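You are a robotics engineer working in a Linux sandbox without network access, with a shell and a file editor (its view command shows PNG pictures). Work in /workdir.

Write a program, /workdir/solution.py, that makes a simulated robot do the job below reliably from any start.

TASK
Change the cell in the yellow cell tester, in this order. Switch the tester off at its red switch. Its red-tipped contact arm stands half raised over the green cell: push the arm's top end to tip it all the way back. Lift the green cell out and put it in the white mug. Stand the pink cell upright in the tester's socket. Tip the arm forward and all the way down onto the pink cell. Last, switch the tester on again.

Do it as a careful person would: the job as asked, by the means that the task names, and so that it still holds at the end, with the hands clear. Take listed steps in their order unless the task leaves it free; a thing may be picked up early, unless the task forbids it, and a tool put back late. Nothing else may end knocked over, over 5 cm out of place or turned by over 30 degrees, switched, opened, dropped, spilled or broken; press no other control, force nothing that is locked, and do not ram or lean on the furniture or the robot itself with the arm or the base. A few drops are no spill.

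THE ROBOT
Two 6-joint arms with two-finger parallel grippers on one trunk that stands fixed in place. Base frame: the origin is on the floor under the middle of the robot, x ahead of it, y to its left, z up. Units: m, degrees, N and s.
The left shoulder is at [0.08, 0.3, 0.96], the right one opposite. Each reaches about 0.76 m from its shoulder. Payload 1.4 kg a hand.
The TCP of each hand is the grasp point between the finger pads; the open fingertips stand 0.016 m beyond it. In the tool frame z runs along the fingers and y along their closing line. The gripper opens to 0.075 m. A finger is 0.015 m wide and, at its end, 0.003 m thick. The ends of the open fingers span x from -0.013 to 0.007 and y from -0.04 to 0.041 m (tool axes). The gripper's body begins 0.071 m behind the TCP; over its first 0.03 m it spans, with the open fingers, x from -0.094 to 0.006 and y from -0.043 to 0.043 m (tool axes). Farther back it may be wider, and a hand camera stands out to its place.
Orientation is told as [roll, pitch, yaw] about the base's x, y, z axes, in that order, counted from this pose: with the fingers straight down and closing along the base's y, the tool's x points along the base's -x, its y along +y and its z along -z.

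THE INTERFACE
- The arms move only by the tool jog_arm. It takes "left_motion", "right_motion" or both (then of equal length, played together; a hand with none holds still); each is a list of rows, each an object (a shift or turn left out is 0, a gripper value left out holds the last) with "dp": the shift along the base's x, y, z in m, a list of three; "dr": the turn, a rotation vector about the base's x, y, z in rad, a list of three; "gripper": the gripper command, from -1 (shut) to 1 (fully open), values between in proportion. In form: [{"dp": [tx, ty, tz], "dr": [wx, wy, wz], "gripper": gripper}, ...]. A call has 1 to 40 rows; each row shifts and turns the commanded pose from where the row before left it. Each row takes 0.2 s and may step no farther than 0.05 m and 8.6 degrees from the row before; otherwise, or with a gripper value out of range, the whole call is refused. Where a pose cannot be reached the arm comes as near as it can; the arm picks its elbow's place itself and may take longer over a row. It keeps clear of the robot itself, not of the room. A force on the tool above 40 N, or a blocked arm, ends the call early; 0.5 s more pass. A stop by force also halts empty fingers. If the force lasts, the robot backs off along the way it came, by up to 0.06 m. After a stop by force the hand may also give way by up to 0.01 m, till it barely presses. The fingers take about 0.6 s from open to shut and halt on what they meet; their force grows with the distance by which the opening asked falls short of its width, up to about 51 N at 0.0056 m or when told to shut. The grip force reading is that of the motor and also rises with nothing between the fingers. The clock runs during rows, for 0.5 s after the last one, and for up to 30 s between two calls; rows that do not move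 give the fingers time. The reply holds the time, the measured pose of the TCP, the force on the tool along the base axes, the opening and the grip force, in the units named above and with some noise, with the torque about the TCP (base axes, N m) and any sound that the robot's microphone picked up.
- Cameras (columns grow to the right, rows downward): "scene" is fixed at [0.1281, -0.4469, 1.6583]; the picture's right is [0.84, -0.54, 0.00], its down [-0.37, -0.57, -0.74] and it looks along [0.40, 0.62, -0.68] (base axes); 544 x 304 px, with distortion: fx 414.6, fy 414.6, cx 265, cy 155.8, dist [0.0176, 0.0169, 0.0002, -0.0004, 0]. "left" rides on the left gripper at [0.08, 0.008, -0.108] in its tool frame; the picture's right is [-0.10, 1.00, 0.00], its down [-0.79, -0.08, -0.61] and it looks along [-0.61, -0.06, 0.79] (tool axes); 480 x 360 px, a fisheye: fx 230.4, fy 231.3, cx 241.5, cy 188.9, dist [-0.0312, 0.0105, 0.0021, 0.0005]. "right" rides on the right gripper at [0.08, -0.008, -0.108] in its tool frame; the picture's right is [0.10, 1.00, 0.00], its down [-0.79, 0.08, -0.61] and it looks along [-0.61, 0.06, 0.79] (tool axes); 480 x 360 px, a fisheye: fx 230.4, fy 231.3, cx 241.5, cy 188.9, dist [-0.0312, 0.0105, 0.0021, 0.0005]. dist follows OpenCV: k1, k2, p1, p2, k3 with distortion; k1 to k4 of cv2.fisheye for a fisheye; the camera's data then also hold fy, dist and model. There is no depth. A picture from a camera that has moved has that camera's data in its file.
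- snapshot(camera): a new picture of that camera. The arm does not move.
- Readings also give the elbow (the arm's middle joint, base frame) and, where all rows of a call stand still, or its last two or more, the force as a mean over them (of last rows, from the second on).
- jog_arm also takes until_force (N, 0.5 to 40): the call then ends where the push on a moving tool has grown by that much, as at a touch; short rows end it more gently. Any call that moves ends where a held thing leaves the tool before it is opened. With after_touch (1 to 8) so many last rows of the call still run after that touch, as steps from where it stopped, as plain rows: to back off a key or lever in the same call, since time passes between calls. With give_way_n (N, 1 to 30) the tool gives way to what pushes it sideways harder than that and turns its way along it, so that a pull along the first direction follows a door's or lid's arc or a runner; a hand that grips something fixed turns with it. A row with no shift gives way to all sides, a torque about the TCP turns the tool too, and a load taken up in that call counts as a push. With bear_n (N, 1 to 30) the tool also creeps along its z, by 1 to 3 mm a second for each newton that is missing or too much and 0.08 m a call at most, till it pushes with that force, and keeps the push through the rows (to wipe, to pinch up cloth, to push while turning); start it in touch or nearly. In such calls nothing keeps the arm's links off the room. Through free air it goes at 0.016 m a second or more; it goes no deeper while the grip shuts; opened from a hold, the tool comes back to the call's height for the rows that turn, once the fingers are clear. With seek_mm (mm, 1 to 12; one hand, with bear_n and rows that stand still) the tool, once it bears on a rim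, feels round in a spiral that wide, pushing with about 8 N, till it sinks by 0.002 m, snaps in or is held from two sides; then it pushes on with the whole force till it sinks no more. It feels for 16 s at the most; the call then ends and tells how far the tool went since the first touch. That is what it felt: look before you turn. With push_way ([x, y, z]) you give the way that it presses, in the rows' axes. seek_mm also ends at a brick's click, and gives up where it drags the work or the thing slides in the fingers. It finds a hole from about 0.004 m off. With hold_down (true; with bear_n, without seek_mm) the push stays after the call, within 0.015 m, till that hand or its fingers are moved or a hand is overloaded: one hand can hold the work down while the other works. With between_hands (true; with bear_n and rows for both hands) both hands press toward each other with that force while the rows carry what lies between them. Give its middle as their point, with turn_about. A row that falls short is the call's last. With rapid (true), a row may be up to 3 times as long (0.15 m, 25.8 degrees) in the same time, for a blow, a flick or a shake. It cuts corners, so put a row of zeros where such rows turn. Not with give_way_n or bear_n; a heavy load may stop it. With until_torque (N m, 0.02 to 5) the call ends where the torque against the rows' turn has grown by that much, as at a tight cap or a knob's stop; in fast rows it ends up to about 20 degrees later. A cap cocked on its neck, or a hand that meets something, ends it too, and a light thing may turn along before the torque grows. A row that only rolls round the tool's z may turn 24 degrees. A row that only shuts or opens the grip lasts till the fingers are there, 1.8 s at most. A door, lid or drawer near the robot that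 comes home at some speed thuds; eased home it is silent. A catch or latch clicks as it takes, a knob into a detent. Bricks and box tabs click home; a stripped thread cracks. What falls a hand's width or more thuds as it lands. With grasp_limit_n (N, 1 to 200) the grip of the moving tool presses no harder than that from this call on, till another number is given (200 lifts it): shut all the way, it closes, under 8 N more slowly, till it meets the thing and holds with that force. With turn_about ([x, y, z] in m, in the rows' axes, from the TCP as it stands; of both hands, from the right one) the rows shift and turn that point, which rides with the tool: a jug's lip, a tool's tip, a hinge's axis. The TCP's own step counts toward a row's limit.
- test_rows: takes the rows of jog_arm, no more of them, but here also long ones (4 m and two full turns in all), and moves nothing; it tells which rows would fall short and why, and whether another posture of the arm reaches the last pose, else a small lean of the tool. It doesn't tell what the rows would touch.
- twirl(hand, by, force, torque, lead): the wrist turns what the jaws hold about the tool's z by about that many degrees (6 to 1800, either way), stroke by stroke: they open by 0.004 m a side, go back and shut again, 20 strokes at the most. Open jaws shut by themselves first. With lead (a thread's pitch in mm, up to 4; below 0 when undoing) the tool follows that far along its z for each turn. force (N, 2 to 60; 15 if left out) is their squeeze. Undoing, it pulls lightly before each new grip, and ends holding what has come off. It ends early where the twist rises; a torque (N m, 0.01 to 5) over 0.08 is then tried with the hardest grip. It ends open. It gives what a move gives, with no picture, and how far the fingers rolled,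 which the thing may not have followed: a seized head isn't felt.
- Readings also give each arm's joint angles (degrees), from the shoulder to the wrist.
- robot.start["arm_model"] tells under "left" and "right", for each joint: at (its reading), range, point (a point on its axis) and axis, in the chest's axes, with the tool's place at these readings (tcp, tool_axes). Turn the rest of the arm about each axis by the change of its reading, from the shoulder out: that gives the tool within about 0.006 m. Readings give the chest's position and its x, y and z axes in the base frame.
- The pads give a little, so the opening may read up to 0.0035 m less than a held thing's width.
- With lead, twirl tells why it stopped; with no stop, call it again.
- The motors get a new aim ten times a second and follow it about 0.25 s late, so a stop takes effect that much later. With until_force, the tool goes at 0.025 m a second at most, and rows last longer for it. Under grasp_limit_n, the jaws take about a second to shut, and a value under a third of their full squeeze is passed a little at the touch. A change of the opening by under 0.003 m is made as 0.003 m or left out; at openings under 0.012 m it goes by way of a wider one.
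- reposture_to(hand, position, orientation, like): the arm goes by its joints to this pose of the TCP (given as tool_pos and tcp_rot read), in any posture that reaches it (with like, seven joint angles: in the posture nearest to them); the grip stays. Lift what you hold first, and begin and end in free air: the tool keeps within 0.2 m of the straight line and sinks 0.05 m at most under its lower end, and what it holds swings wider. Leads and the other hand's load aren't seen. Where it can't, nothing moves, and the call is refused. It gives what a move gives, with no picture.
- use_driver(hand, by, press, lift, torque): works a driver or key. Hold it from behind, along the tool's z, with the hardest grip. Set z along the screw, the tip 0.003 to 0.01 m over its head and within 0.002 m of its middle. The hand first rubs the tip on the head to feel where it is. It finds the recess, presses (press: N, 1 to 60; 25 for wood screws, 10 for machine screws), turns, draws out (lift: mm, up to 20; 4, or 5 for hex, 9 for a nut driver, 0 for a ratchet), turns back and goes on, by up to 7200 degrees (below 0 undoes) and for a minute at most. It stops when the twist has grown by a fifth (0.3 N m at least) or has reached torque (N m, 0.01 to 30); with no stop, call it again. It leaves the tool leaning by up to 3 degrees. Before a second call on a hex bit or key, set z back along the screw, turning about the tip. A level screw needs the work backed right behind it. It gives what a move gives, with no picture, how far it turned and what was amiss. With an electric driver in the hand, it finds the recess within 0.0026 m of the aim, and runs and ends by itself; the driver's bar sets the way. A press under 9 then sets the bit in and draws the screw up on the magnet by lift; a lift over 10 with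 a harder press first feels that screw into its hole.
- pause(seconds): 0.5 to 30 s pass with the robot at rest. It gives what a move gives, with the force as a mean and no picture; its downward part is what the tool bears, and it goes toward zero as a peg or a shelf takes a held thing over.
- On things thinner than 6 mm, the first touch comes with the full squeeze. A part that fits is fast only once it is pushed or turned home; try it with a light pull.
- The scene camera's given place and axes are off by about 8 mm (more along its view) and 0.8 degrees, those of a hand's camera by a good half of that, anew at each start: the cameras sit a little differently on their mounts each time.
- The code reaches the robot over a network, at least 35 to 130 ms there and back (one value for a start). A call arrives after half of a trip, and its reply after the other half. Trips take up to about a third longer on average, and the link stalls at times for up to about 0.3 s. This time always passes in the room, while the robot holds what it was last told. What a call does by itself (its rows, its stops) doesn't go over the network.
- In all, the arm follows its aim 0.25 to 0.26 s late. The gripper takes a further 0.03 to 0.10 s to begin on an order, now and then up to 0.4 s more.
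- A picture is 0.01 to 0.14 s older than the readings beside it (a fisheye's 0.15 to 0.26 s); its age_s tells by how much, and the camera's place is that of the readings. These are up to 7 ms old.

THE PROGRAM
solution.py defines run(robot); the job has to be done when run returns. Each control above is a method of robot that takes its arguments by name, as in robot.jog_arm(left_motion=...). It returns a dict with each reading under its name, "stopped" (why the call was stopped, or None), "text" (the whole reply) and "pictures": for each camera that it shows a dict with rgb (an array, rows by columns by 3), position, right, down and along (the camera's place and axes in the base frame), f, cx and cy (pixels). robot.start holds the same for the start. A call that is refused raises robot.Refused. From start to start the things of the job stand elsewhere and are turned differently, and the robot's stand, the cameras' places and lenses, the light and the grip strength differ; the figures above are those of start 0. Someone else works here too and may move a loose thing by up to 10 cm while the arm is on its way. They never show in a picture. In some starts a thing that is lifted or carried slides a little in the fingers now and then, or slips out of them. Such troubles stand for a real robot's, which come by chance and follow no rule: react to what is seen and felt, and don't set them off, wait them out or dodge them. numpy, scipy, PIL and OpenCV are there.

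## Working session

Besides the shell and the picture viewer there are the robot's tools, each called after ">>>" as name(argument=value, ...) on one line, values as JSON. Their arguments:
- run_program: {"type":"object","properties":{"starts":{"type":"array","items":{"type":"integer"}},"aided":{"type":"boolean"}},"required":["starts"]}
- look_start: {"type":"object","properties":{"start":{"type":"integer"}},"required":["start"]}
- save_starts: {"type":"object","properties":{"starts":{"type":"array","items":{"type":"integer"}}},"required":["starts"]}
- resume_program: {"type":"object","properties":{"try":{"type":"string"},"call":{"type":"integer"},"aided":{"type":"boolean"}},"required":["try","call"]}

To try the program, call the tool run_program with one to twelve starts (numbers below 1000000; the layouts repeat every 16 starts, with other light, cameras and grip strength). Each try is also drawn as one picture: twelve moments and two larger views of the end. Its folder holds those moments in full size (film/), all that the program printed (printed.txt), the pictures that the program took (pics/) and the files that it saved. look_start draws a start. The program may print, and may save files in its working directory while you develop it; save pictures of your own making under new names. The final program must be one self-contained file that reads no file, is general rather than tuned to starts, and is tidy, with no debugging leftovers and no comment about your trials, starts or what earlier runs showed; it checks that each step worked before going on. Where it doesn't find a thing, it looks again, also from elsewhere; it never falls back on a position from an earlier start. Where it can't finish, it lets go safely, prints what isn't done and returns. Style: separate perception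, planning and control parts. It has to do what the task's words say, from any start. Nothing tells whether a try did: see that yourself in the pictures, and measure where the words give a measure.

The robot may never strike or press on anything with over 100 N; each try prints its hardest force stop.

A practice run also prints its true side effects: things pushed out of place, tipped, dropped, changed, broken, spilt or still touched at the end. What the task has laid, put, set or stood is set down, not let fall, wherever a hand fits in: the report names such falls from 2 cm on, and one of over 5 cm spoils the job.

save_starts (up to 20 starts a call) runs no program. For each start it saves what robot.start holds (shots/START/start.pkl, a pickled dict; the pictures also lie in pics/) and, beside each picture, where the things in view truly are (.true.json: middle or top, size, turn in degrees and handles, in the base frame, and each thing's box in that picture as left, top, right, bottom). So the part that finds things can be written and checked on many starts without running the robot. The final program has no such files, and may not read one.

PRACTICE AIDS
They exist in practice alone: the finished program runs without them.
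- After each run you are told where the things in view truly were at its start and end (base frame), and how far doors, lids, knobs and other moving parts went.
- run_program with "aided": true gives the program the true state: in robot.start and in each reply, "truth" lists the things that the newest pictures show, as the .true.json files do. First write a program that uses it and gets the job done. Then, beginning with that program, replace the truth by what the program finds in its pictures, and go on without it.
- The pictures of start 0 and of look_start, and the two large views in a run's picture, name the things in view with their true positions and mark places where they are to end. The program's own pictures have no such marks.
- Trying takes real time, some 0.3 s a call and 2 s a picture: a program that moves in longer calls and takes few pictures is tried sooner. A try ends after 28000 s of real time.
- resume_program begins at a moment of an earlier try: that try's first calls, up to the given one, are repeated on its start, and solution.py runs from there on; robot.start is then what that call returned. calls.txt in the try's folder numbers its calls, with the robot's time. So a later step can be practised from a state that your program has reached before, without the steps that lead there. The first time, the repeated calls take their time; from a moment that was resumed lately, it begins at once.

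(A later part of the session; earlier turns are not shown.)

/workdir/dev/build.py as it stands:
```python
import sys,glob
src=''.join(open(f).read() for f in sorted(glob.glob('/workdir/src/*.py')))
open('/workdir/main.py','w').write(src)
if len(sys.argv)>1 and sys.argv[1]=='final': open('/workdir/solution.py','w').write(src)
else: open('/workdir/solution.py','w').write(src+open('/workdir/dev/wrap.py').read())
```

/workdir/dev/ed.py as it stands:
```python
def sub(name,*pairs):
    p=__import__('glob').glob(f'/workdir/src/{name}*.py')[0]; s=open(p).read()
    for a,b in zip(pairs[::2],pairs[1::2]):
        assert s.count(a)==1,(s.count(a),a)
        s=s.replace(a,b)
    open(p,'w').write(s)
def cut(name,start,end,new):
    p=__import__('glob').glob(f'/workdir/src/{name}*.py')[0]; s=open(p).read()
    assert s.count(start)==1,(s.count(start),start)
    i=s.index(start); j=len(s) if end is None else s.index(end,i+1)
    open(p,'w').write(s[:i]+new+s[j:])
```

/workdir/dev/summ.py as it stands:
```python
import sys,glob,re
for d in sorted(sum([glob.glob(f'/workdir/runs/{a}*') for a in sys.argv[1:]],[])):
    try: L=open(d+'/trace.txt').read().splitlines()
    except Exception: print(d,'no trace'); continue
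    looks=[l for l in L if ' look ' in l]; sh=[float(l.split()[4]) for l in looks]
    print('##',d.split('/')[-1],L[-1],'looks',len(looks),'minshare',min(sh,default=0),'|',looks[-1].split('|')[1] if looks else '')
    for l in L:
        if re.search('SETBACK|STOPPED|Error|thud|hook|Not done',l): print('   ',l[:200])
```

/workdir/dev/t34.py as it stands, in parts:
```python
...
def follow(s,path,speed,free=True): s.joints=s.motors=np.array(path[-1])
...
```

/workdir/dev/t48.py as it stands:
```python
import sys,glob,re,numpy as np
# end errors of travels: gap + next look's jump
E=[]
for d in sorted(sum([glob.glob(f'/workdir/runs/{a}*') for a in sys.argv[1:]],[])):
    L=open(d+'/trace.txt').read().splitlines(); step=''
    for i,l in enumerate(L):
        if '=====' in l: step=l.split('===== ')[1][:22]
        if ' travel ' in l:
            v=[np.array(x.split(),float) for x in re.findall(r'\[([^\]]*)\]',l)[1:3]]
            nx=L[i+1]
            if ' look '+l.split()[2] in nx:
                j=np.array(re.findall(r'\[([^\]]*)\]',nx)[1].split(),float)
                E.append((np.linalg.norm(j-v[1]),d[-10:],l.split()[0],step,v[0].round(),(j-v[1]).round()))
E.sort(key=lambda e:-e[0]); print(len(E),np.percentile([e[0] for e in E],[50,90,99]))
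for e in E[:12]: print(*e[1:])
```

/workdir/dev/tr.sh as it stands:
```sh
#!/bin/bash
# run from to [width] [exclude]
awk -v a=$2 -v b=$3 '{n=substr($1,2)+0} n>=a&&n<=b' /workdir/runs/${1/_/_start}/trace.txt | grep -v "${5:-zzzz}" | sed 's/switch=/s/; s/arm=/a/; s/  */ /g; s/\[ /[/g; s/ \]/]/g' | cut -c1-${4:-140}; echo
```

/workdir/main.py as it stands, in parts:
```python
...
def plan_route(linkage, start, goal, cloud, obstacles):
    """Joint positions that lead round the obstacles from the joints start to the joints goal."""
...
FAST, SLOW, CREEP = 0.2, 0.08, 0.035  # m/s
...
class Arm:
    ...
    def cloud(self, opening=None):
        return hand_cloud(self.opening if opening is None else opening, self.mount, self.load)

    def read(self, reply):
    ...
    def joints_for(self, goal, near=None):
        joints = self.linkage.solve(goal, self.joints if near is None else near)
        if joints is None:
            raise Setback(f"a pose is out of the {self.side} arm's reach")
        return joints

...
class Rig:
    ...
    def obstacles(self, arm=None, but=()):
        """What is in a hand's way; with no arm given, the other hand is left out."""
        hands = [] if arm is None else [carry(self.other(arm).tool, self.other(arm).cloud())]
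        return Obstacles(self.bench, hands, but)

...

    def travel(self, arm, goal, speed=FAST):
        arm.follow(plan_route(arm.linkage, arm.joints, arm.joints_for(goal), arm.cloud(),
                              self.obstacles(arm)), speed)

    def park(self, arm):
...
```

>>> run_program(starts=[1,9,10], aided=true)

```text
start 1: the program ran to its end; ended at 327 s after 177 calls; force stops 0; side effects: none; picture: runs/026_start1/film.png
truly, at the start (base frame, m): cell tester power switch middle [0.556, 0.011, 0.914], turned to 44.0 degrees (shut 0.0, open 44.0); cell tester contact arm middle [0.644, -0.03, 1.004], turned to 44.9 degrees (shut 0.0, open 100.0); lithium cell middle [0.63, -0.03, 0.943], turned 0.0 degrees; blank mug middle [0.615, -0.178, 0.907], turned 0.0 degrees; lithium cell middle [0.598, 0.102, 0.893], turned 88.0 degrees; cell tester socket top [0.63, -0.03, 0.91], turned -90.0 degrees; memory stick middle [0.556, -0.249, 0.864], turned -80.0 degrees; memory stick middle [0.537, -0.185, 0.864], turned -74.0 degrees; lithium cell middle [0.55, 0.16, 0.893], turned 0.0 degrees; brass nozzle middle [0.54, -0.5, 0.869], turned 0.0 degrees; unprogrammed circuit board middle [0.56, 0.48, 0.866], turned -83.0 degrees; file dock start button middle [0.674, -0.284, 0.9], slid to -0.0 (shut 0.0, open 0.004); cell charger power switch middle [0.687, 0.244, 0.905], turned to -0.0 degrees (shut 0.0, open 44.0); programming jig start button middle [0.679, 0.41, 0.9], slid to -0.0 (shut 0.0, open 0.004); pasted circuit board middle [0.56, 0.58, 0.866], turned -90.0 degrees; ball bearing middle [0.54, -0.6, 0.865], turned 0.0 degrees
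truly, at the end (base frame, m): cell tester power switch middle [0.555, 0.011, 0.914], turned to 44.0 degrees (shut 0.0, open 44.0); cell tester contact arm middle [0.634, -0.029, 0.982], turned to 0.3 degrees (shut 0.0, open 100.0); lithium cell middle [0.623, -0.158, 0.895], turned 8.0 degrees; blank mug middle [0.615, -0.178, 0.907], turned 0.0 degrees; lithium cell middle [0.63, -0.03, 0.943], turned 73.0 degrees; cell tester socket top [0.63, -0.029, 0.91], turned -89.0 degrees; memory stick middle [0.556, -0.249, 0.864], turned -80.0 degrees; lithium cell middle [0.55, 0.16, 0.893], turned 0.0 degrees; memory stick middle [0.537, -0.185, 0.864], turned -74.0 degrees; file dock start button middle [0.674, -0.284, 0.9], slid to -0.0 (shut 0.0, open 0.004); cell charger power switch middle [0.687, 0.244, 0.905], turned to -0.0 degrees (shut 0.0, open 44.0); cell tester middle [0.607, -0.03, 0.918], turned -89.0 degrees; brass nozzle middle [0.54, -0.5, 0.869], turned 0.0 degrees; unprogrammed circuit board middle [0.56, 0.48, 0.866], turned -83.0 degrees; programming jig start button middle [0.679, 0.41, 0.9], slid to -0.0 (shut 0.0, open 0.004); cell charger middle [0.757, 0.2, 0.918], turned -90.0 degrees
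truly, parts that move: cell tester power switch turns from 0 (shut) to 44 (open) degrees: 44 at the start, -0 to 44 on the way, 44 at the end; cell tester contact arm turns from 0 (shut) to 100 (open) degrees: 44.9 at the start, 0.1 to 100 on the way, 0.3 at the end; file dock start button slides from 0 (shut) to 4 (open) mm: -0 at the start, -0 to -0 on the way, -0 at the end; cell charger power switch turns from 0 (shut) to 44 (open) degrees: -0 at the start, -0 to -0 on the way, -0 at the end; programming jig start button slides from 0 (shut) to 4 (open) mm: -0 at the start, -0 to -0 on the way, -0 at the end; electronics bench second drawer slides from 0 (shut) to 340 (open) mm: 0 at the start, 0 to 0 on the way, 0 at the end; cell charger right contact arm turns from 0 (shut) to 100 (open) degrees: 100 at the start, 100 to 100 on the way, 100 at the end; cell charger left contact arm turns from 0 (shut) to 100 (open) degrees: 100 at the start, 100 to 100 on the way, 100 at the end

start 9: the program ran to its end; ended at 331 s after 174 calls; force stops 0; side effects: none; picture: runs/026_start9/film.png
truly, at the start (base frame, m): cell tester power switch middle [0.556, 0.061, 0.914], turned to 44.0 degrees (shut 0.0, open 44.0); cell tester contact arm middle [0.644, 0.02, 1.004], turned to 44.9 degrees (shut 0.0, open 100.0); lithium cell middle [0.63, 0.02, 0.943], turned 0.0 degrees; blank mug middle [0.615, -0.128, 0.907], turned 0.0 degrees; lithium cell middle [0.493, 0.153, 0.893], turned 8.0 degrees; cell tester socket top [0.63, 0.02, 0.91], turned -90.0 degrees; lithium cell middle [0.55, 0.21, 0.893], turned 0.0 degrees; memory stick middle [0.556, -0.199, 0.864], turned -80.0 degrees; brass nozzle middle [0.54, -0.45, 0.869], turned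 0.0 degrees; memory stick middle [0.537, -0.135, 0.864], turned -74.0 degrees; file dock start button middle [0.674, -0.234, 0.9], slid to -0.0 (shut 0.0, open 0.004); unprogrammed circuit board middle [0.56, 0.53, 0.866], turned -83.0 degrees; ball bearing middle [0.54, -0.55, 0.865], turned 0.0 degrees; cell charger power switch middle [0.687, 0.294, 0.905], turned to -0.0 degrees (shut 0.0, open 44.0); programming jig start button middle [0.679, 0.46, 0.9], slid to -0.0 (shut 0.0, open 0.004); cell tester middle [0.607, 0.02, 0.918], turned -90.0 degrees
truly, at the end (base frame, m): cell tester power switch middle [0.557, 0.061, 0.914], turned to 44.0 degrees (shut 0.0, open 44.0); cell tester contact arm middle [0.636, 0.02, 0.982], turned to 0.3 degrees (shut 0.0, open 100.0); blank mug middle [0.615, -0.128, 0.907], turned 0.0 degrees; lithium cell middle [0.631, 0.019, 0.943], turned 0.0 degrees; cell tester socket top [0.631, 0.02, 0.91], turned -90.0 degrees; lithium cell middle [0.55, 0.21, 0.893], turned 0.0 degrees; memory stick middle [0.556, -0.199, 0.864], turned -80.0 degrees; memory stick middle [0.537, -0.135, 0.864], turned -74.0 degrees; file dock start button middle [0.674, -0.234, 0.9], slid to -0.0 (shut 0.0, open 0.004); brass nozzle middle [0.54, -0.45, 0.869], turned 0.0 degrees; cell charger power switch middle [0.687, 0.294, 0.905], turned to -0.0 degrees (shut 0.0, open 44.0); cell tester middle [0.608, 0.02, 0.918], turned -90.0 degrees; programming jig start button middle [0.679, 0.46, 0.9], slid to -0.0 (shut 0.0, open 0.004); unprogrammed circuit board middle [0.56, 0.53, 0.866], turned -83.0 degrees; ball bearing middle [0.54, -0.55, 0.865], turned 0.0 degrees; cell charger middle [0.757, 0.25, 0.918], turned -90.0 degrees
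truly, parts that move: cell tester power switch turns from 0 (shut) to 44 (open) degrees: 44 at the start, -0 to 44 on the way, 44 at the end; cell tester contact arm turns from 0 (shut) to 100 (open) degrees: 44.9 at the start, 0.1 to 100 on the way, 0.3 at the end; file dock start button slides from 0 (shut) to 4 (open) mm: -0 at the start, -0 to -0 on the way, -0 at the end; cell charger power switch turns from 0 (shut) to 44 (open) degrees: -0 at the start, -0 to -0 on the way, -0 at the end; programming jig start button slides from 0 (shut) to 4 (open) mm: -0 at the start, -0 to -0 on the way, -0 at the end; electronics bench second drawer slides from 0 (shut) to 340 (open) mm: 0 at the start, 0 to 0 on the way, 0 at the end; cell charger right contact arm turns from 0 (shut) to 100 (open) degrees: 100 at the start, 100 to 100 on the way, 100 at the end; cell charger left contact arm turns from 0 (shut) to 100 (open) degrees: 100 at the start, 100 to 100 on the way, 100 at the end

start 10: the program ran to its end; ended at 358 s after 177 calls; force stops 0; side effects: none; picture: runs/026_start10/film.png
truly, at the start (base frame, m): cell tester power switch middle [0.606, 0.111, 0.914], turned to 44.0 degrees (shut 0.0, open 44.0); cell tester contact arm middle [0.694, 0.07, 1.004], turned to 44.9 degrees (shut 0.0, open 100.0); lithium cell middle [0.68, 0.07, 0.943], turned 0.0 degrees; blank mug middle [0.665, -0.078, 0.907], turned 0.0 degrees; lithium cell middle [0.575, 0.345, 0.893], turned -86.0 degrees; cell tester socket top [0.68, 0.07, 0.91], turned -90.0 degrees; lithium cell middle [0.6, 0.26, 0.893], turned 0.0 degrees; brass nozzle middle [0.59, -0.4, 0.869], turned 0.0 degrees; memory stick middle [0.606, -0.149, 0.864], turned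 -80.0 degrees; ball bearing middle [0.59, -0.5, 0.865], turned 0.0 degrees; memory stick middle [0.587, -0.085, 0.864], turned -74.0 degrees; cell charger power switch middle [0.737, 0.344, 0.905], turned to -0.0 degrees (shut 0.0, open 44.0); file dock start button middle [0.724, -0.184, 0.9], slid to -0.0 (shut 0.0, open 0.004); cell tester middle [0.657, 0.07, 0.918], turned -90.0 degrees; unprogrammed circuit board middle [0.61, 0.58, 0.866], turned -83.0 degrees; electronics bench second drawer middle [0.692, 0.12, 0.746], slid to 0.0 (shut 0.0, open 0.34)
truly, at the end (base frame, m): cell tester power switch middle [0.607, 0.111, 0.914], turned to 44.0 degrees (shut 0.0, open 44.0); cell tester contact arm middle [0.685, 0.07, 0.982], turned to 0.3 degrees (shut 0.0, open 100.0); blank mug middle [0.665, -0.078, 0.907], turned -1.0 degrees; lithium cell middle [0.682, 0.069, 0.943], turned -112.0 degrees; cell tester socket top [0.681, 0.07, 0.91], turned -90.0 degrees; lithium cell middle [0.6, 0.26, 0.893], turned 0.0 degrees; memory stick middle [0.606, -0.149, 0.864], turned -80.0 degrees; brass nozzle middle [0.59, -0.4, 0.869], turned 0.0 degrees; memory stick middle [0.587, -0.085, 0.864], turned -74.0 degrees; file dock start button middle [0.724, -0.184, 0.9], slid to -0.0 (shut 0.0, open 0.004); cell tester middle [0.658, 0.07, 0.918], turned -90.0 degrees; ball bearing middle [0.59, -0.5, 0.865], turned 0.0 degrees; cell charger power switch middle [0.737, 0.344, 0.905], turned to -0.0 degrees (shut 0.0, open 44.0); coil winder bobbin middle [0.83, -0.356, 0.97], turned to -0.0 degrees (shut 0.0, open 360.0); cell charger middle [0.807, 0.3, 0.918], turned -90.0 degrees; programming jig start button middle [0.729, 0.511, 0.9], slid to -0.0 (shut 0.0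, open 0.004)
truly, parts that move: cell tester power switch turns from 0 (shut) to 44 (open) degrees: 44 at the start, -0 to 44 on the way, 44 at the end; cell tester contact arm turns from 0 (shut) to 100 (open) degrees: 44.9 at the start, 0.1 to 100 on the way, 0.3 at the end; cell charger power switch turns from 0 (shut) to 44 (open) degrees: -0 at the start, -0 to -0 on the way, -0 at the end; file dock start button slides from 0 (shut) to 4 (open) mm: -0 at the start, -0 to -0 on the way, -0 at the end; electronics bench second drawer slides from 0 (shut) to 340 (open) mm: 0 at the start, 0 to 0 on the way, 0 at the end; electronics bench third drawer slides from 0 (shut) to 340 (open) mm: 0 at the start, 0 to 0 on the way, 0 at the end; coil winder bobbin turns from 0 (shut) to 360 (open) degrees: -0 at the start, -0 to -0 on the way, -0 at the end; programming jig start button slides from 0 (shut) to 4 (open) mm: -0 at the start, -0 to -0 on the way, -0 at the end
```

```bash
cd /workdir && python3 dev/summ.py 026_ | cut -c1-220; for d in runs/026_*; do echo $d $(grep -h -E "release|inmug" $d/trace.txt | cut -d' ' -f2- | tr '\n' ';'); done; python3 dev/t48.py 026_ | head -5; python3 dev/build.py && cat dev/exp2.py >> solution.py
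```

```text
## 026_start1 [177] end 19:24:25 1044 s real 23 cpu looks 50 minshare 0.81 |  switch=44.0 arm=0.3 c623,-158,895/38 m615,-178,907 c630,-30,943 c550,160,893
    [81] SETBACK the pink cell has slid in the fingers
## 026_start10 [177] end 19:25:56 1136 s real 25 cpu looks 52 minshare 0.8 |  switch=44.0 arm=0.3 c673,-56,895/39 m665,-78,907 c682,69,943 c600,260,893
    [79] SETBACK the pink cell has slid in the fingers
## 026_start9 [174] end 19:24:18 1036 s real 21 cpu looks 51 minshare 0.85 |  switch=44.0 arm=0.3 c626,-105,897/29 m615,-128,907 c631,19,943 c550,210,893
    [86] SETBACK the pink cell has slid in the fingers
runs/026_start1 release green lowest 15.7 depth 7.4;inmug True 8924 0.129;release pink lowest -0.2 depth 6.1;release pink lowest 50.6 depth 19.1;
runs/026_start10 release green lowest 22.2 depth 7.4;inmug True 7590 0.13;release pink lowest 0.7 depth 7.4;release pink lowest 50.5 depth 15.5;
runs/026_start9 release green lowest 13.8 depth 9.7;inmug True 8643 0.114;release pink lowest 0.1 depth 7.3;release pink lowest 50.6 depth 18.7;
36 [ 4.27779228  9.63614842 17.28646675]
26_start10 [39] put the green cell in  [-68. -13. 116.] [  8.  -2. -19.]
026_start1 [23] tip the contact arm ba [-96. -17. 173.] [  4.  -3. -11.]
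026_start1 [50] put the green cell in  [ -38. -127.  204.] [ -3.   3. -10.]
026_start9 [9] switch the tester off [-118.   54.  131.] [-4. -0. -9.]
```

>>> run_program(starts=[2,3,7,12], aided=true)

```text
start 2: the program ran to its end; ended at 412 s after 218 calls; force stops 0; side effects: none; picture: runs/027_start2/film.png
truly, at the start (base frame, m): cell tester power switch middle [0.556, 0.011, 0.914], turned to 44.0 degrees (shut 0.0, open 44.0); cell tester contact arm middle [0.644, -0.03, 1.004], turned to 44.9 degrees (shut 0.0, open 100.0); lithium cell middle [0.63, -0.03, 0.943], turned 0.0 degrees; blank mug middle [0.615, -0.178, 0.907], turned 0.0 degrees; lithium cell middle [0.507, 0.056, 0.893], turned -45.0 degrees; cell tester socket top [0.63, -0.03, 0.91], turned -90.0 degrees; memory stick middle [0.556, -0.249, 0.864], turned -80.0 degrees; memory stick middle [0.537, -0.185, 0.864], turned -74.0 degrees; lithium cell middle [0.55, 0.16, 0.893], turned 0.0 degrees; unprogrammed circuit board middle [0.56, 0.48, 0.866], turned -83.0 degrees; brass nozzle middle [0.54, -0.5, 0.869], turned 0.0 degrees; cell charger power switch middle [0.687, 0.244, 0.905], turned to -0.0 degrees (shut 0.0, open 44.0); programming jig start button middle [0.679, 0.41, 0.9], slid to -0.0 (shut 0.0, open 0.004); pasted circuit board middle [0.56, 0.58, 0.866], turned -90.0 degrees; ball bearing middle [0.54, -0.6, 0.865], turned 0.0 degrees; cell tester middle [0.607, -0.03, 0.918], turned -90.0 degrees
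truly, at the end (base frame, m): cell tester power switch middle [0.557, 0.011, 0.914], turned to 44.0 degrees (shut 0.0, open 44.0); cell tester contact arm middle [0.636, -0.03, 0.982], turned to 0.3 degrees (shut 0.0, open 100.0); blank mug middle [0.615, -0.178, 0.907], turned 0.0 degrees; lithium cell middle [0.631, -0.029, 0.943], turned -54.0 degrees; cell tester socket top [0.631, -0.03, 0.91], turned -90.0 degrees; lithium cell middle [0.55, 0.16, 0.893], turned 0.0 degrees; memory stick middle [0.537, -0.185, 0.864], turned -74.0 degrees; memory stick middle [0.57, -0.243, 0.864], turned -74.0 degrees; file dock start button middle [0.674, -0.284, 0.9], slid to -0.0 (shut 0.0, open 0.004); cell charger power switch middle [0.687, 0.244, 0.905], turned to -0.0 degrees (shut 0.0, open 44.0); unprogrammed circuit board middle [0.56, 0.48, 0.866], turned -83.0 degrees; programming jig start button middle [0.679, 0.41, 0.9], slid to -0.0 (shut 0.0, open 0.004); cell tester middle [0.608, -0.03, 0.918], turned -90.0 degrees; brass nozzle middle [0.54, -0.5, 0.869], turned 0.0 degrees; cell charger middle [0.757, 0.2, 0.918], turned -90.0 degrees; cell charger left contact arm middle [0.828, 0.245, 1.014], turned to 100.0 degrees (shut 0.0, open 100.0)
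truly, parts that move: cell tester power switch turns from 0 (shut) to 44 (open) degrees: 44 at the start, -0 to 44 on the way, 44 at the end; cell tester contact arm turns from 0 (shut) to 100 (open) degrees: 44.9 at the start, 0.1 to 100 on the way, 0.3 at the end; cell charger power switch turns from 0 (shut) to 44 (open) degrees: -0 at the start, -0 to -0 on the way, -0 at the end; programming jig start button slides from 0 (shut) to 4 (open) mm: -0 at the start, -0 to -0 on the way, -0 at the end; cell charger left contact arm turns from 0 (shut) to 100 (open) degrees: 100 at the start, 100 to 100 on the way, 100 at the end; file dock start button slides from 0 (shut) to 4 (open) mm: -0 at the start, -0 to -0 on the way, -0 at the end; electronics bench second drawer slides from 0 (shut) to 340 (open) mm: 0 at the start, 0 to 0 on the way, 0 at the end; cell charger right contact arm turns from 0 (shut) to 100 (open) degrees: 100 at the start, 100 to 100 on the way, 100 at the end

start 3: the program ran to its end; ended at 373 s after 187 calls; force stops 0; side effects: none; picture: runs/027_start3/film.png
truly, at the start (base frame, m): cell tester power switch middle [0.556, 0.011, 0.914], turned to 44.0 degrees (shut 0.0, open 44.0); cell tester contact arm middle [0.644, -0.03, 1.004], turned to 44.9 degrees (shut 0.0, open 100.0); lithium cell middle [0.63, -0.03, 0.943], turned 0.0 degrees; blank mug middle [0.615, -0.178, 0.907], turned 0.0 degrees; lithium cell middle [0.607, 0.082, 0.893], turned 119.0 degrees; cell tester socket top [0.63, -0.03, 0.91], turned -90.0 degrees; memory stick middle [0.556, -0.249, 0.864], turned -80.0 degrees; memory stick middle [0.537, -0.185, 0.864], turned -74.0 degrees; lithium cell middle [0.55, 0.16, 0.893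], turned 0.0 degrees; brass nozzle middle [0.54, -0.5, 0.869], turned 0.0 degrees; unprogrammed circuit board middle [0.56, 0.48, 0.866], turned -83.0 degrees; file dock start button middle [0.674, -0.284, 0.9], slid to -0.0 (shut 0.0, open 0.004); cell charger power switch middle [0.687, 0.244, 0.905], turned to -0.0 degrees (shut 0.0, open 44.0); pasted circuit board middle [0.56, 0.58, 0.866], turned -90.0 degrees; ball bearing middle [0.54, -0.6, 0.865], turned 0.0 degrees; cell tester middle [0.607, -0.03, 0.918], turned -90.0 degrees
truly, at the end (base frame, m): cell tester power switch middle [0.557, 0.011, 0.914], turned to 44.0 degrees (shut 0.0, open 44.0); cell tester contact arm middle [0.636, -0.03, 0.982], turned to 0.3 degrees (shut 0.0, open 100.0); blank mug middle [0.615, -0.178, 0.907], turned 0.0 degrees; lithium cell middle [0.632, -0.03, 0.943], turned 80.0 degrees; cell tester socket top [0.631, -0.03, 0.91], turned -90.0 degrees; memory stick middle [0.556, -0.249, 0.864], turned -80.0 degrees; memory stick middle [0.537, -0.185, 0.864], turned -74.0 degrees; lithium cell middle [0.55, 0.16, 0.893], turned 0.0 degrees; file dock start button middle [0.674, -0.284, 0.9], slid to -0.0 (shut 0.0, open 0.004); cell charger power switch middle [0.687, 0.244, 0.905], turned to -0.0 degrees (shut 0.0, open 44.0); cell tester middle [0.608, -0.03, 0.918], turned -90.0 degrees; brass nozzle middle [0.54, -0.5, 0.869], turned 0.0 degrees; unprogrammed circuit board middle [0.56, 0.48, 0.866], turned -83.0 degrees; programming jig start button middle [0.679, 0.41, 0.9], slid to -0.0 (shut 0.0, open 0.004); cell charger middle [0.757, 0.2, 0.918], turned -90.0 degrees; cell charger left contact arm middle [0.828, 0.245, 1.014], turned to 100.0 degrees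 (shut 0.0, open 100.0)
truly, parts that move: cell tester power switch turns from 0 (shut) to 44 (open) degrees: 44 at the start, 0 to 44 on the way, 44 at the end; cell tester contact arm turns from 0 (shut) to 100 (open) degrees: 44.9 at the start, 0.2 to 100 on the way, 0.3 at the end; file dock start button slides from 0 (shut) to 4 (open) mm: -0 at the start, -0 to -0 on the way, -0 at the end; cell charger power switch turns from 0 (shut) to 44 (open) degrees: -0 at the start, -0 to -0 on the way, -0 at the end; programming jig start button slides from 0 (shut) to 4 (open) mm: -0 at the start, -0 to -0 on the way, -0 at the end; electronics bench second drawer slides from 0 (shut) to 340 (open) mm: 0 at the start, 0 to 0 on the way, 0 at the end; cell charger right contact arm turns from 0 (shut) to 100 (open) degrees: 100 at the start, 100 to 100 on the way, 100 at the end; cell charger left contact arm turns from 0 (shut) to 100 (open) degrees: 100 at the start, 100 to 100 on the way, 100 at the end

start 7: the program ran to its end; ended at 402 s after 195 calls; force stops 0; side effects: none; picture: runs/027_start7/film.png
truly, at the start (base frame, m): cell tester power switch middle [0.556, 0.061, 0.914], turned to 44.0 degrees (shut 0.0, open 44.0); cell tester contact arm middle [0.644, 0.02, 1.004], turned to 44.9 degrees (shut 0.0, open 100.0); lithium cell middle [0.63, 0.02, 0.943], turned 0.0 degrees; blank mug middle [0.615, -0.128, 0.907], turned 0.0 degrees; lithium cell middle [0.578, 0.143, 0.893], turned 174.0 degrees; cell tester socket top [0.63, 0.02, 0.91], turned -90.0 degrees; lithium cell middle [0.55, 0.21, 0.893], turned 0.0 degrees; memory stick middle [0.556, -0.199, 0.864], turned -80.0 degrees; memory stick middle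 [0.537, -0.135, 0.864], turned -74.0 degrees; unprogrammed circuit board middle [0.56, 0.53, 0.866], turned -83.0 degrees; cell charger power switch middle [0.687, 0.294, 0.905], turned to -0.0 degrees (shut 0.0, open 44.0); ball bearing middle [0.54, -0.55, 0.865], turned 0.0 degrees; programming jig start button middle [0.679, 0.46, 0.9], slid to -0.0 (shut 0.0, open 0.004); cell tester middle [0.607, 0.02, 0.918], turned -90.0 degrees; electronics bench second drawer middle [0.642, 0.07, 0.746], slid to 0.0 (shut 0.0, open 0.34); pasted circuit board middle [0.56, 0.63, 0.866], turned -90.0 degrees
truly, at the end (base frame, m): cell tester power switch middle [0.557, 0.061, 0.914], turned to 44.0 degrees (shut 0.0, open 44.0); cell tester contact arm middle [0.636, 0.02, 0.982], turned to 0.3 degrees (shut 0.0, open 100.0); lithium cell middle [0.626, -0.106, 0.897], turned 7.0 degrees; blank mug middle [0.615, -0.128, 0.907], turned 0.0 degrees; lithium cell middle [0.632, 0.02, 0.943], turned 107.0 degrees; cell tester socket top [0.631, 0.02, 0.91], turned -90.0 degrees; lithium cell middle [0.55, 0.21, 0.893], turned 0.0 degrees; memory stick middle [0.556, -0.199, 0.864], turned -80.0 degrees; memory stick middle [0.537, -0.135, 0.864], turned -74.0 degrees; file dock start button middle [0.674, -0.234, 0.9], slid to -0.0 (shut 0.0, open 0.004); cell charger power switch middle [0.687, 0.294, 0.905], turned to -0.0 degrees (shut 0.0, open 44.0); brass nozzle middle [0.54, -0.45, 0.869], turned 0.0 degrees; cell tester middle [0.608, 0.02, 0.918], turned -90.0 degrees; programming jig start button middle [0.679, 0.46, 0.9], slid to -0.0 (shut 0.0, open 0.004); unprogrammed circuit board middle [0.56, 0.53, 0.866], turned -83.0 degrees; cell charger middle [0.757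, 0.25, 0.918], turned -90.0 degrees
truly, parts that move: cell tester power switch turns from 0 (shut) to 44 (open) degrees: 44 at the start, -0 to 44 on the way, 44 at the end; cell tester contact arm turns from 0 (shut) to 100 (open) degrees: 44.9 at the start, 0.1 to 100 on the way, 0.3 at the end; cell charger power switch turns from 0 (shut) to 44 (open) degrees: -0 at the start, -0 to -0 on the way, -0 at the end; programming jig start button slides from 0 (shut) to 4 (open) mm: -0 at the start, -0 to -0 on the way, -0 at the end; electronics bench second drawer slides from 0 (shut) to 340 (open) mm: 0 at the start, 0 to 0 on the way, 0 at the end; electronics bench third drawer slides from 0 (shut) to 340 (open) mm: 0 at the start, 0 to 0 on the way, 0 at the end; cell charger left contact arm turns from 0 (shut) to 100 (open) degrees: 100 at the start, 100 to 100 on the way, 100 at the end; file dock start button slides from 0 (shut) to 4 (open) mm: -0 at the start, -0 to -0 on the way, -0 at the end

start 12: the program ran to its end; ended at 378 s after 189 calls; force stops 0; side effects: none; picture: runs/027_start12/film.png
truly, at the start (base frame, m): cell tester power switch middle [0.556, 0.011, 0.914], turned to 44.0 degrees (shut 0.0, open 44.0); cell tester contact arm middle [0.644, -0.03, 1.004], turned to 44.9 degrees (shut 0.0, open 100.0); lithium cell middle [0.63, -0.03, 0.943], turned 0.0 degrees; blank mug middle [0.615, -0.178, 0.907], turned 0.0 degrees; lithium cell middle [0.54, 0.244, 0.893], turned 36.0 degrees; cell tester socket top [0.63, -0.03, 0.91], turned -90.0 degrees; memory stick middle [0.556, -0.249, 0.864], turned -80.0 degrees; memory stick middle [0.537, -0.185, 0.864], turned -74.0 degrees; lithium cell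 middle [0.55, 0.16, 0.893], turned 0.0 degrees; brass nozzle middle [0.54, -0.5, 0.869], turned 0.0 degrees; unprogrammed circuit board middle [0.56, 0.48, 0.866], turned -83.0 degrees; file dock start button middle [0.674, -0.284, 0.9], slid to -0.0 (shut 0.0, open 0.004); cell charger power switch middle [0.687, 0.244, 0.905], turned to -0.0 degrees (shut 0.0, open 44.0); pasted circuit board middle [0.56, 0.58, 0.866], turned -90.0 degrees; ball bearing middle [0.54, -0.6, 0.865], turned 0.0 degrees; cell tester middle [0.607, -0.03, 0.918], turned -90.0 degrees
truly, at the end (base frame, m): cell tester power switch middle [0.556, 0.011, 0.914], turned to 44.0 degrees (shut 0.0, open 44.0); cell tester contact arm middle [0.635, -0.03, 0.982], turned to 0.3 degrees (shut 0.0, open 100.0); lithium cell middle [0.624, -0.157, 0.896], turned -1.0 degrees; blank mug middle [0.614, -0.178, 0.907], turned 0.0 degrees; lithium cell middle [0.631, -0.03, 0.943], turned -27.0 degrees; cell tester socket top [0.63, -0.03, 0.91], turned -90.0 degrees; lithium cell middle [0.55, 0.16, 0.893], turned 0.0 degrees; memory stick middle [0.556, -0.249, 0.864], turned -80.0 degrees; memory stick middle [0.537, -0.185, 0.864], turned -74.0 degrees; file dock start button middle [0.674, -0.284, 0.9], slid to -0.0 (shut 0.0, open 0.004); cell charger power switch middle [0.687, 0.244, 0.905], turned to -0.0 degrees (shut 0.0, open 44.0); cell tester middle [0.607, -0.03, 0.918], turned -90.0 degrees; brass nozzle middle [0.54, -0.5, 0.869], turned 0.0 degrees; unprogrammed circuit board middle [0.56, 0.48, 0.866], turned -83.0 degrees; programming jig start button middle [0.679, 0.41, 0.9], slid to -0.0 (shut 0.0, open 0.004); cell charger middle [0.757, 0.2, 0.918], turned -90.0 degrees
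truly, parts that move: cell tester power switch turns from 0 (shut) to 44 (open) degrees: 44 at the start, 0 to 44 on the way, 44 at the end; cell tester contact arm turns from 0 (shut) to 100 (open) degrees: 44.9 at the start, 0.1 to 100 on the way, 0.3 at the end; file dock start button slides from 0 (shut) to 4 (open) mm: -0 at the start, -0 to -0 on the way, -0 at the end; cell charger power switch turns from 0 (shut) to 44 (open) degrees: -0 at the start, -0 to -0 on the way, -0 at the end; programming jig start button slides from 0 (shut) to 4 (open) mm: -0 at the start, -0 to -0 on the way, -0 at the end; electronics bench second drawer slides from 0 (shut) to 340 (open) mm: 0 at the start, 0 to 0 on the way, 0 at the end; cell charger right contact arm turns from 0 (shut) to 100 (open) degrees: 100 at the start, 100 to 100 on the way, 100 at the end; cell charger left contact arm turns from 0 (shut) to 100 (open) degrees: 100 at the start, 100 to 100 on the way, 100 at the end
```

```bash
cd /workdir && python3 dev/summ.py 027_ | cut -c1-220; for d in runs/027_*; do echo $d $(grep -h -E "HARNESS|release|inmug|polarity" $d/trace.txt | cut -d' ' -f2- | tr '\n' ';'); done; python3 dev/t48.py 027_ | head -5; dev/tr.sh 026_10 37 50 130 " find "
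```

```text
## 027_start12 [189] end 19:42:35 839 s real 32 cpu looks 51 minshare 0.0 |  switch=44.0 arm=0.3 c624,-157,896/33 m614,-178,907 c631,-30,943 c550,160,893
    [83] SETBACK the pink cell is not in the hand
## 027_start2 [218] end 19:43:44 905 s real 31 cpu looks 61 minshare 0.0 |  switch=44.0 arm=0.3 c629,-156,898/23 m615,-178,907 c631,-29,943 c550,160,893
    [54] SETBACK the green cell is not in the hand
    [81] SETBACK a pose is out of the right arm's reach
    [126] SETBACK the pink cell has slid in the fingers
## 027_start3 [187] end 19:42:16 817 s real 30 cpu looks 54 minshare 0.0 |  switch=44.0 arm=0.3 c625,-157,897/32 m615,-178,907 c632,-30,943 c550,160,893
    [76] SETBACK the pink cell is not in the hand
## 027_start7 [195] end 19:43:09 870 s real 31 cpu looks 58 minshare 0.0 |  switch=44.0 arm=0.3 c626,-106,897/29 m615,-128,907 c632,20,943 c550,210,893
    [95] SETBACK the pink cell is not in the hand
runs/027_start12 release green lowest 15.1 depth 12.8;inmug True 9659 0.12;HARNESS pink [-100. 320. 0.] 5;release pink lowest 1.9 depth 18.1;polarity kept;release pink lowest 0.6 depth 32.5;release pink lowest 50.7 depth 18.2;
runs/027_start2 HARNESS green [-125. -280. 0.] 354;release green lowest 1.9 depth 12.1;polarity kept;release green lowest 0.3 depth 32.5;release green lowest 15.0 depth 11.7;inmug True 8938 0.104;release pink lowest 0.7 depth 7.0;release pink lowest 50.7 depth 20.1;
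runs/027_start3 release green lowest 18.8 depth 14.2;inmug True 9015 0.116;HARNESS pink [-125. 320. 0.] 313;release pink lowest -0.1 depth 18.7;polarity flipped;release pink lowest -2.7 depth 32.5;release pink lowest 50.6 depth 19.1;
runs/027_start7 release green lowest 23.4 depth 12.9;inmug True 9414 0.113;HARNESS pink [-100. 360. 0.] 16;release pink lowest 2.4 depth 18.6;polarity kept;release pink lowest 0.7 depth 32.5;release pink lowest 50.5 depth 21.8;
57 [ 4.03112887  8.28897074 13.90420056]
027_start3 [22] tip the contact arm ba [-96. -17. 172.] [  6.  -3. -12.]
27_start12 [113] stand the pink cell in [-36.   3. 171.] [ -8.  -3. -11.]
027_start7 [46] put the green cell in  [-63.  -9. 134.] [-8.  3. -9.]
027_start7 [54] put the green cell in  [ -44. -129.  199.] [ 4. -2. 10.]
[37] look r 107 0.87 [0.3 0.3 -0.4] 0.0 | s-0.0 a100.0 c680,70,943 m665,-78,907 c575,345,893 c600,260,893
[37] survey {'green': '[0. 0. 50.]', 'blue': '[-79.5 189.8 -0.]', 'mug': '[-15.9 -131.4 0.9]', 'pink': '[-105. 275. 0.1]'} 25 | s-
[37] ===== put the green cell in the mug
[38] grip r 0.046 0.0464
[39] travel r [-67.7 -12.9 116.2] h11 p80 gap [-0.3 0.2 0.5] 0.2 F[0.9 -0.6 1.8]
[40] look r 361 0.97 [7.3 -1.8 -18.1] 1.9 | s-0.0 a100.0 c680,70,943 m665,-78,907 c575,345,893 c600,260,893
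[41] slide r [0. 0. 104.] h11 p80 gap [-0.2 0.1 0.6] 0.3 F[-7.5 -6.1 0.5]
[42] look r 418 0.91 [0.5 0.4 -0.9] 0.3 | s-0.0 a100.0 c680,70,943 m665,-78,907 c575,345,893 c600,260,893
[43] slide r [0.7 0.3 106.5] h11 p80 gap [-0.2 -0.1 0.7] 0.1 F[-4.3 -2. -1.2]
[43] settle 0 gap [-0.2 -0.1 0.7] 0.1 F[-4.3 -2. -1.2]
[43] HARNESS shallow green
[44] grip r 0 0.0168
[45] slide r [1.2 0.7 153.6] h11 p80 gap [-0.3 -0.2 7.1] 1.0 F[-7.5 -5.9 -2.4]
[46] settle 1 gap [-1.2 0.4 -0.6] 0.5 F[-0.4 -1.5 0.2]
[47] look r 171 0.94 [0.2 0.1 -0.8] 0.1 | s-0.0 a100.0 c681,70,989/1 m665,-78,907 c575,345,893 c600,260,893
[47] cell green [1. -0.3 95.5] tilt [-0.3 0.1] moved [-0.9 -0.5 -3.9]
[48] travel r [-36.7 -127.3 203.1] h22 p60 gap [1.4 1.2 7.2] 1.1 F[-6.2 -3.1 -3.9]
[49] look r 174 0.93 [-4. -0.3 3.3] 1.6 | s-0.0 a100.0 c628,-61,1037/21 m665,-78,907 c575,345,893 c600,260,893
[49] cell green [-63.4 -136.1 145.6] tilt [18.8 6.1] moved [-0.6 -0.2 -0.]
[50] slide r [-5.2 -124.9 165.2] h22 p60 gap [1.7 -0.4 -1.2] 0.3 F[-8.7 -2.6 -2.4]
```

```bash
cd /workdir && dev/tr.sh 027_2 54 98 150 " find \| grip \|measure\|search"
```

```text
[54] SETBACK the green cell is not in the hand
[55] slide r [-136.9 -282.2 182.] h6 p23 gap [-0.4 -0. -1.3] 0.3 F[-2.5 0.3 -1.2]
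[56] travel r [-190.3 -221.6 225.8] h22 p39 gap [-0.9 -0.3 -2.1] 0.5 F[3.9 -0.2 3.3]
[58] lying green None
[58] lying green [-115.5 -279.3 8.9] h-4 23 1.00
[58] survey {'blue': '[-79.9 190.2 0.2]', 'mug': '[-14.7 -128.9 -0.5]', 'pink': '[-121.8 88.2 -0.1]', 'green': '[-148. -277.2 8.9]'} 21 | s-0.0 a100.0
[58] ===== put the green cell in the mug
[60] travel r [-115.5 -279.3 64.7] h-4 p10 gap [0.1 1.3 -2.2] 0.3 F[-2.8 0.5 0.]
[61] look r 112 0.94 [-0. -1.4 -3.6] 1.0 | s-0.0 a100.0 c514,-310,869/90 m615,-178,907 c507,56,893 c550,160,893
[61] lying green [-116.6 -280.4 10.7] h-5 58 0.97
[62] slide r [-116.6 -280.4 33.4] h-5 p10 gap [0.2 0.4 0.1] 0.5 F[5.9 -0.2 1.7]
[62] settle 0 gap [0.2 0.4 0.1] 0.5 F[5.9 -0.2 1.7]
[63] slide r [-116.6 -280.4 18.4] h-5 p10 gap [-0.2 0.1 -1.] 0.3 F[0.4 0.8 1.9]
[63] press 0 gap [-0.2 0.1 -1.] 0.3 F[0.4 0.8 1.9] along 1.0
[65] slide r [-116.5 -280.3 64.4] h-7 p10 gap [1.4 0.1 6.] 0.8 F[-4.6 0.3 -1.]
[66] settle 1 gap [-1.1 0.1 -3.7] 0.1 F[-4. -0.3 -1.5]
[67] look r 103 0.95 [0.2 0.5 -1.2] 0.2 | s-0.0 a100.0 c515,-310,917/90 m615,-178,907 c507,56,893 c550,160,893
[67] polarity kept
[68] travel r [-125.1 -240. 65.] h100 p10 gap [-0.4 -1.1 2.2] 0.3 F[3.5 -0.3 -0.6]
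[69] look r 47 0.85 [3.7 1.3 2.4] 2.5 | s-0.0 a100.0 c506,-268,914/91 m615,-178,907 c507,56,893 c550,160,893
[70] slide r [-125.1 -240. 32.] h100 p10 gap [-0.2 0.5 -1.2] 0.3 F[-0.1 0.3 0.9]
[70] settle 0 gap [-0.2 0.5 -1.2] 0.3 F[-0.1 0.3 0.9]
[71] slide r [-125.1 -240. 17.] h100 p10 gap [0.6 1.6 -3.8] 0.3 F[1.6 -0.2 3.]
[72] press 1 gap [0.6 1.2 -3.6] 0.6 F[2.1 -0.5 3.7] along 3.6
[72] release green lowest 0.3 depth 32.5
[74] slide r [-114.5 -238.6 66.7] h85 p10 gap [-0.3 0.3 0.5] 0.1 F[0.4 -1. -1.4]
[75] travel r [-129.4 -219. 64.9] h-78 p30 gap [-1. -1. -3.4] 0.3 F[-0.6 -0.9 2.2]
[76] look r 0 0.00 [0. 0. 0.] 0.0 | s-0.0 a100.0 c500,-272,869/90 m615,-178,907 c507,56,893 c550,160,893
[76] lying green [-122.9 -244.3 17.7] h103 56 0.97
[77] slide r [-127.6 -223.3 40.4] h-77 p30 gap [-0.2 -1.3 -1.5] 0.3 F[-0. 0.8 1.9]
[77] settle 0 gap [-0.2 -1.3 -1.5] 0.3 F[-0. 0.8 1.9]
[78] slide r [-127.6 -223.3 25.4] h-77 p30 gap [1. 0. -0.6] 0.5 F[-0.4 0.5 0.7]
[78] press 0 gap [1. 0. -0.6] 0.5 F[-0.4 0.5 0.7] along 0.6
[80] slide r [-132.2 -225.2 71.2] h-79 p30 gap [0.7 0.3 0.6] 0.4 F[1.5 0.4 -3.1]
[80] settle 0 gap [0.7 0.3 0.6] 0.4 F[1.5 0.4 -3.1]
[81] look r 0 0.00 [0. 0. 0.] 0.0 | s-0.0 a100.0 c494,-274,914/89 m615,-178,907 c507,56,893 c550,160,893
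[81] cell green [-121.4 -277.6 65.5] tilt [-12.5 55.9] moved [-0. 0.8 5.]
[81] SETBACK a pose is out of the right arm's reach
[82] slide r [-152.9 -225.5 110.6] h-79 p31 gap [1.4 -0.3 3.3] 0.5 F[0.6 0.9 -2.]
[83] travel r [-187.2 -220. 224.8] h20 p39 gap [2.2 -0.8 1.2] 0.5 F[3.6 0.7 1.9]
[86] look r 149 0.99 [0.1 -0. -0.4] 0.1 | s-0.0 a100.0 c435,-248,1065/19 m615,-178,907 c507,56,893 c550,160,893
[88] look r 134 0.96 [0.1 1.8 -0.3] 1.5 | s-0.0 a100.0 c363,-297,1055/31 m615,-178,907 c507,56,893 c550,160,893
[89] survey {'blue': '[-80.3 190. -0.1]', 'mug': '[-13.6 -128.8 -0.3]', 'pink': '[-121.7 88.3 -0.1]'} 28 | s-0.0 a100.0 c363,-297,1055/31 m615,-178,90
[89] ===== put the green cell in the mug
[90] look r 148 0.95 [0.3 -1.9 -0.1] 1.4 | s-0.0 a100.0 c438,-248,1065/19 m615,-178,907 c507,56,893 c550,160,893
[90] cell green [-202.5 -223.3 172.7] tilt [20.9 6.4] moved [-0.9 -0.6 0.2]
[91] travel r [-46. -129.1 201.4] h15 p50 gap [1.5 2.2 0.7] 0.5 F[-6.5 -2.5 -3.4]
[92] look r 214 0.96 [-1.6 -1.2 1.8] 0.7 | s-0.0 a100.0 c584,-161,1041/10 m615,-178,907 c507,56,893 c550,160,893
[92] cell green [-53.7 -134.2 149.] tilt [11.7 3.4] moved [0.9 0.2 -0.2]
[93] slide r [-18. -129.6 163.4] h15 p50 gap [-1.7 1.3 4.5] 0.6 F[3.4 1.3 2.]
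[94] look r 211 0.91 [-0. -1.1 -0.3] 0.3 | s-0.0 a100.0 c617,-161,997/10 m615,-178,907 c507,56,893 c550,160,893
[94] cell green [-20.2 -133.9 105.1] tilt [10.8 3.4] moved [0.2 0.1 -0.]
[95] slide r [-6. -126.7 88.2] h15 p40 gap [0.7 -1.3 -6.1] 0.6 F[-5. -1.7 -1.3]
[96] settle 1 gap [0.8 0.2 -1.5] 0.2 F[-0.2 -0.1 0.9]
[97] slide r [-6. -126.7 73.2] h15 p40 gap [0.5 0. 2.8] 0.2 F[-2.5 -0.1 -1.3]
[97] press 0 gap [0.5 0. 2.8] 0.2 F[-2.5 -0.1 -1.3] along -2.8
[97] release green lowest 15.0 depth 11.7
```

```bash
cd /workdir && cat > /tmp/e.py <<'E'
exec(open('dev/ed.py').read())
sub('e_','''    def travel(self, arm, goal, speed=FAST):
        arm.follow(plan_route(arm.linkage, arm.joints, arm.joints_for(goal), arm.cloud(),
                              self.obstacles(arm)), speed)
''','''    def travel(self, arm, goal):
        end = arm.joints_for(goal, arm.linkage.rest)
        arm.follow(plan_route(arm.linkage, arm.joints, end, arm.cloud(), self.obstacles(arm)), FAST)
''')
E
python3 /tmp/e.py && grep -n "travel(" src/*.py | grep -v "def " | cut -c1-130; python3 dev/build.py && (OMP_NUM_THREADS=1 timeout 570 python3 dev/t34.py 120 155 & OMP_NUM_THREADS=1 timeout 570 python3 dev/t34.py 155 190; wait; echo done) 2>&1 | cut -c1-200
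```

```text
src/e_rig.py:178:            self.travel(arm, arm.linkage.tool(self.lookouts[arm][0]))
src/e_rig.py:206:        self.travel(arm, goal)
src/f_task.py:25:    rig.travel(arm, poses_for(arm, rotation)[0])
src/f_task.py:116:    rig.travel(arm, withdrawn(grasp(), STANDOFF))
src/f_task.py:134:    rig.travel(arm, shifted(grasp_for(foot), HOVER * Z))
src/f_task.py:154:    rig.travel(arm, shifted(goal, HOVER * Z))
src/f_task.py:224:    rig.travel(arm, shifted(above(rotation, 0.025), STAGING))
src/f_task.py:289:    rig.travel(arm, shifted(held_at(SOCKET_CLEAR), STAGING))
src/f_task.py:320:    rig.travel(arm, withdrawn(poses[0], STANDOFF))
144 (0.68, 0.07) blue [-31.7 221.6] pink[-44.9  92.5] ['move_pink', 'get_hold_of', 'lift_pink'] no hand can get there
done
```

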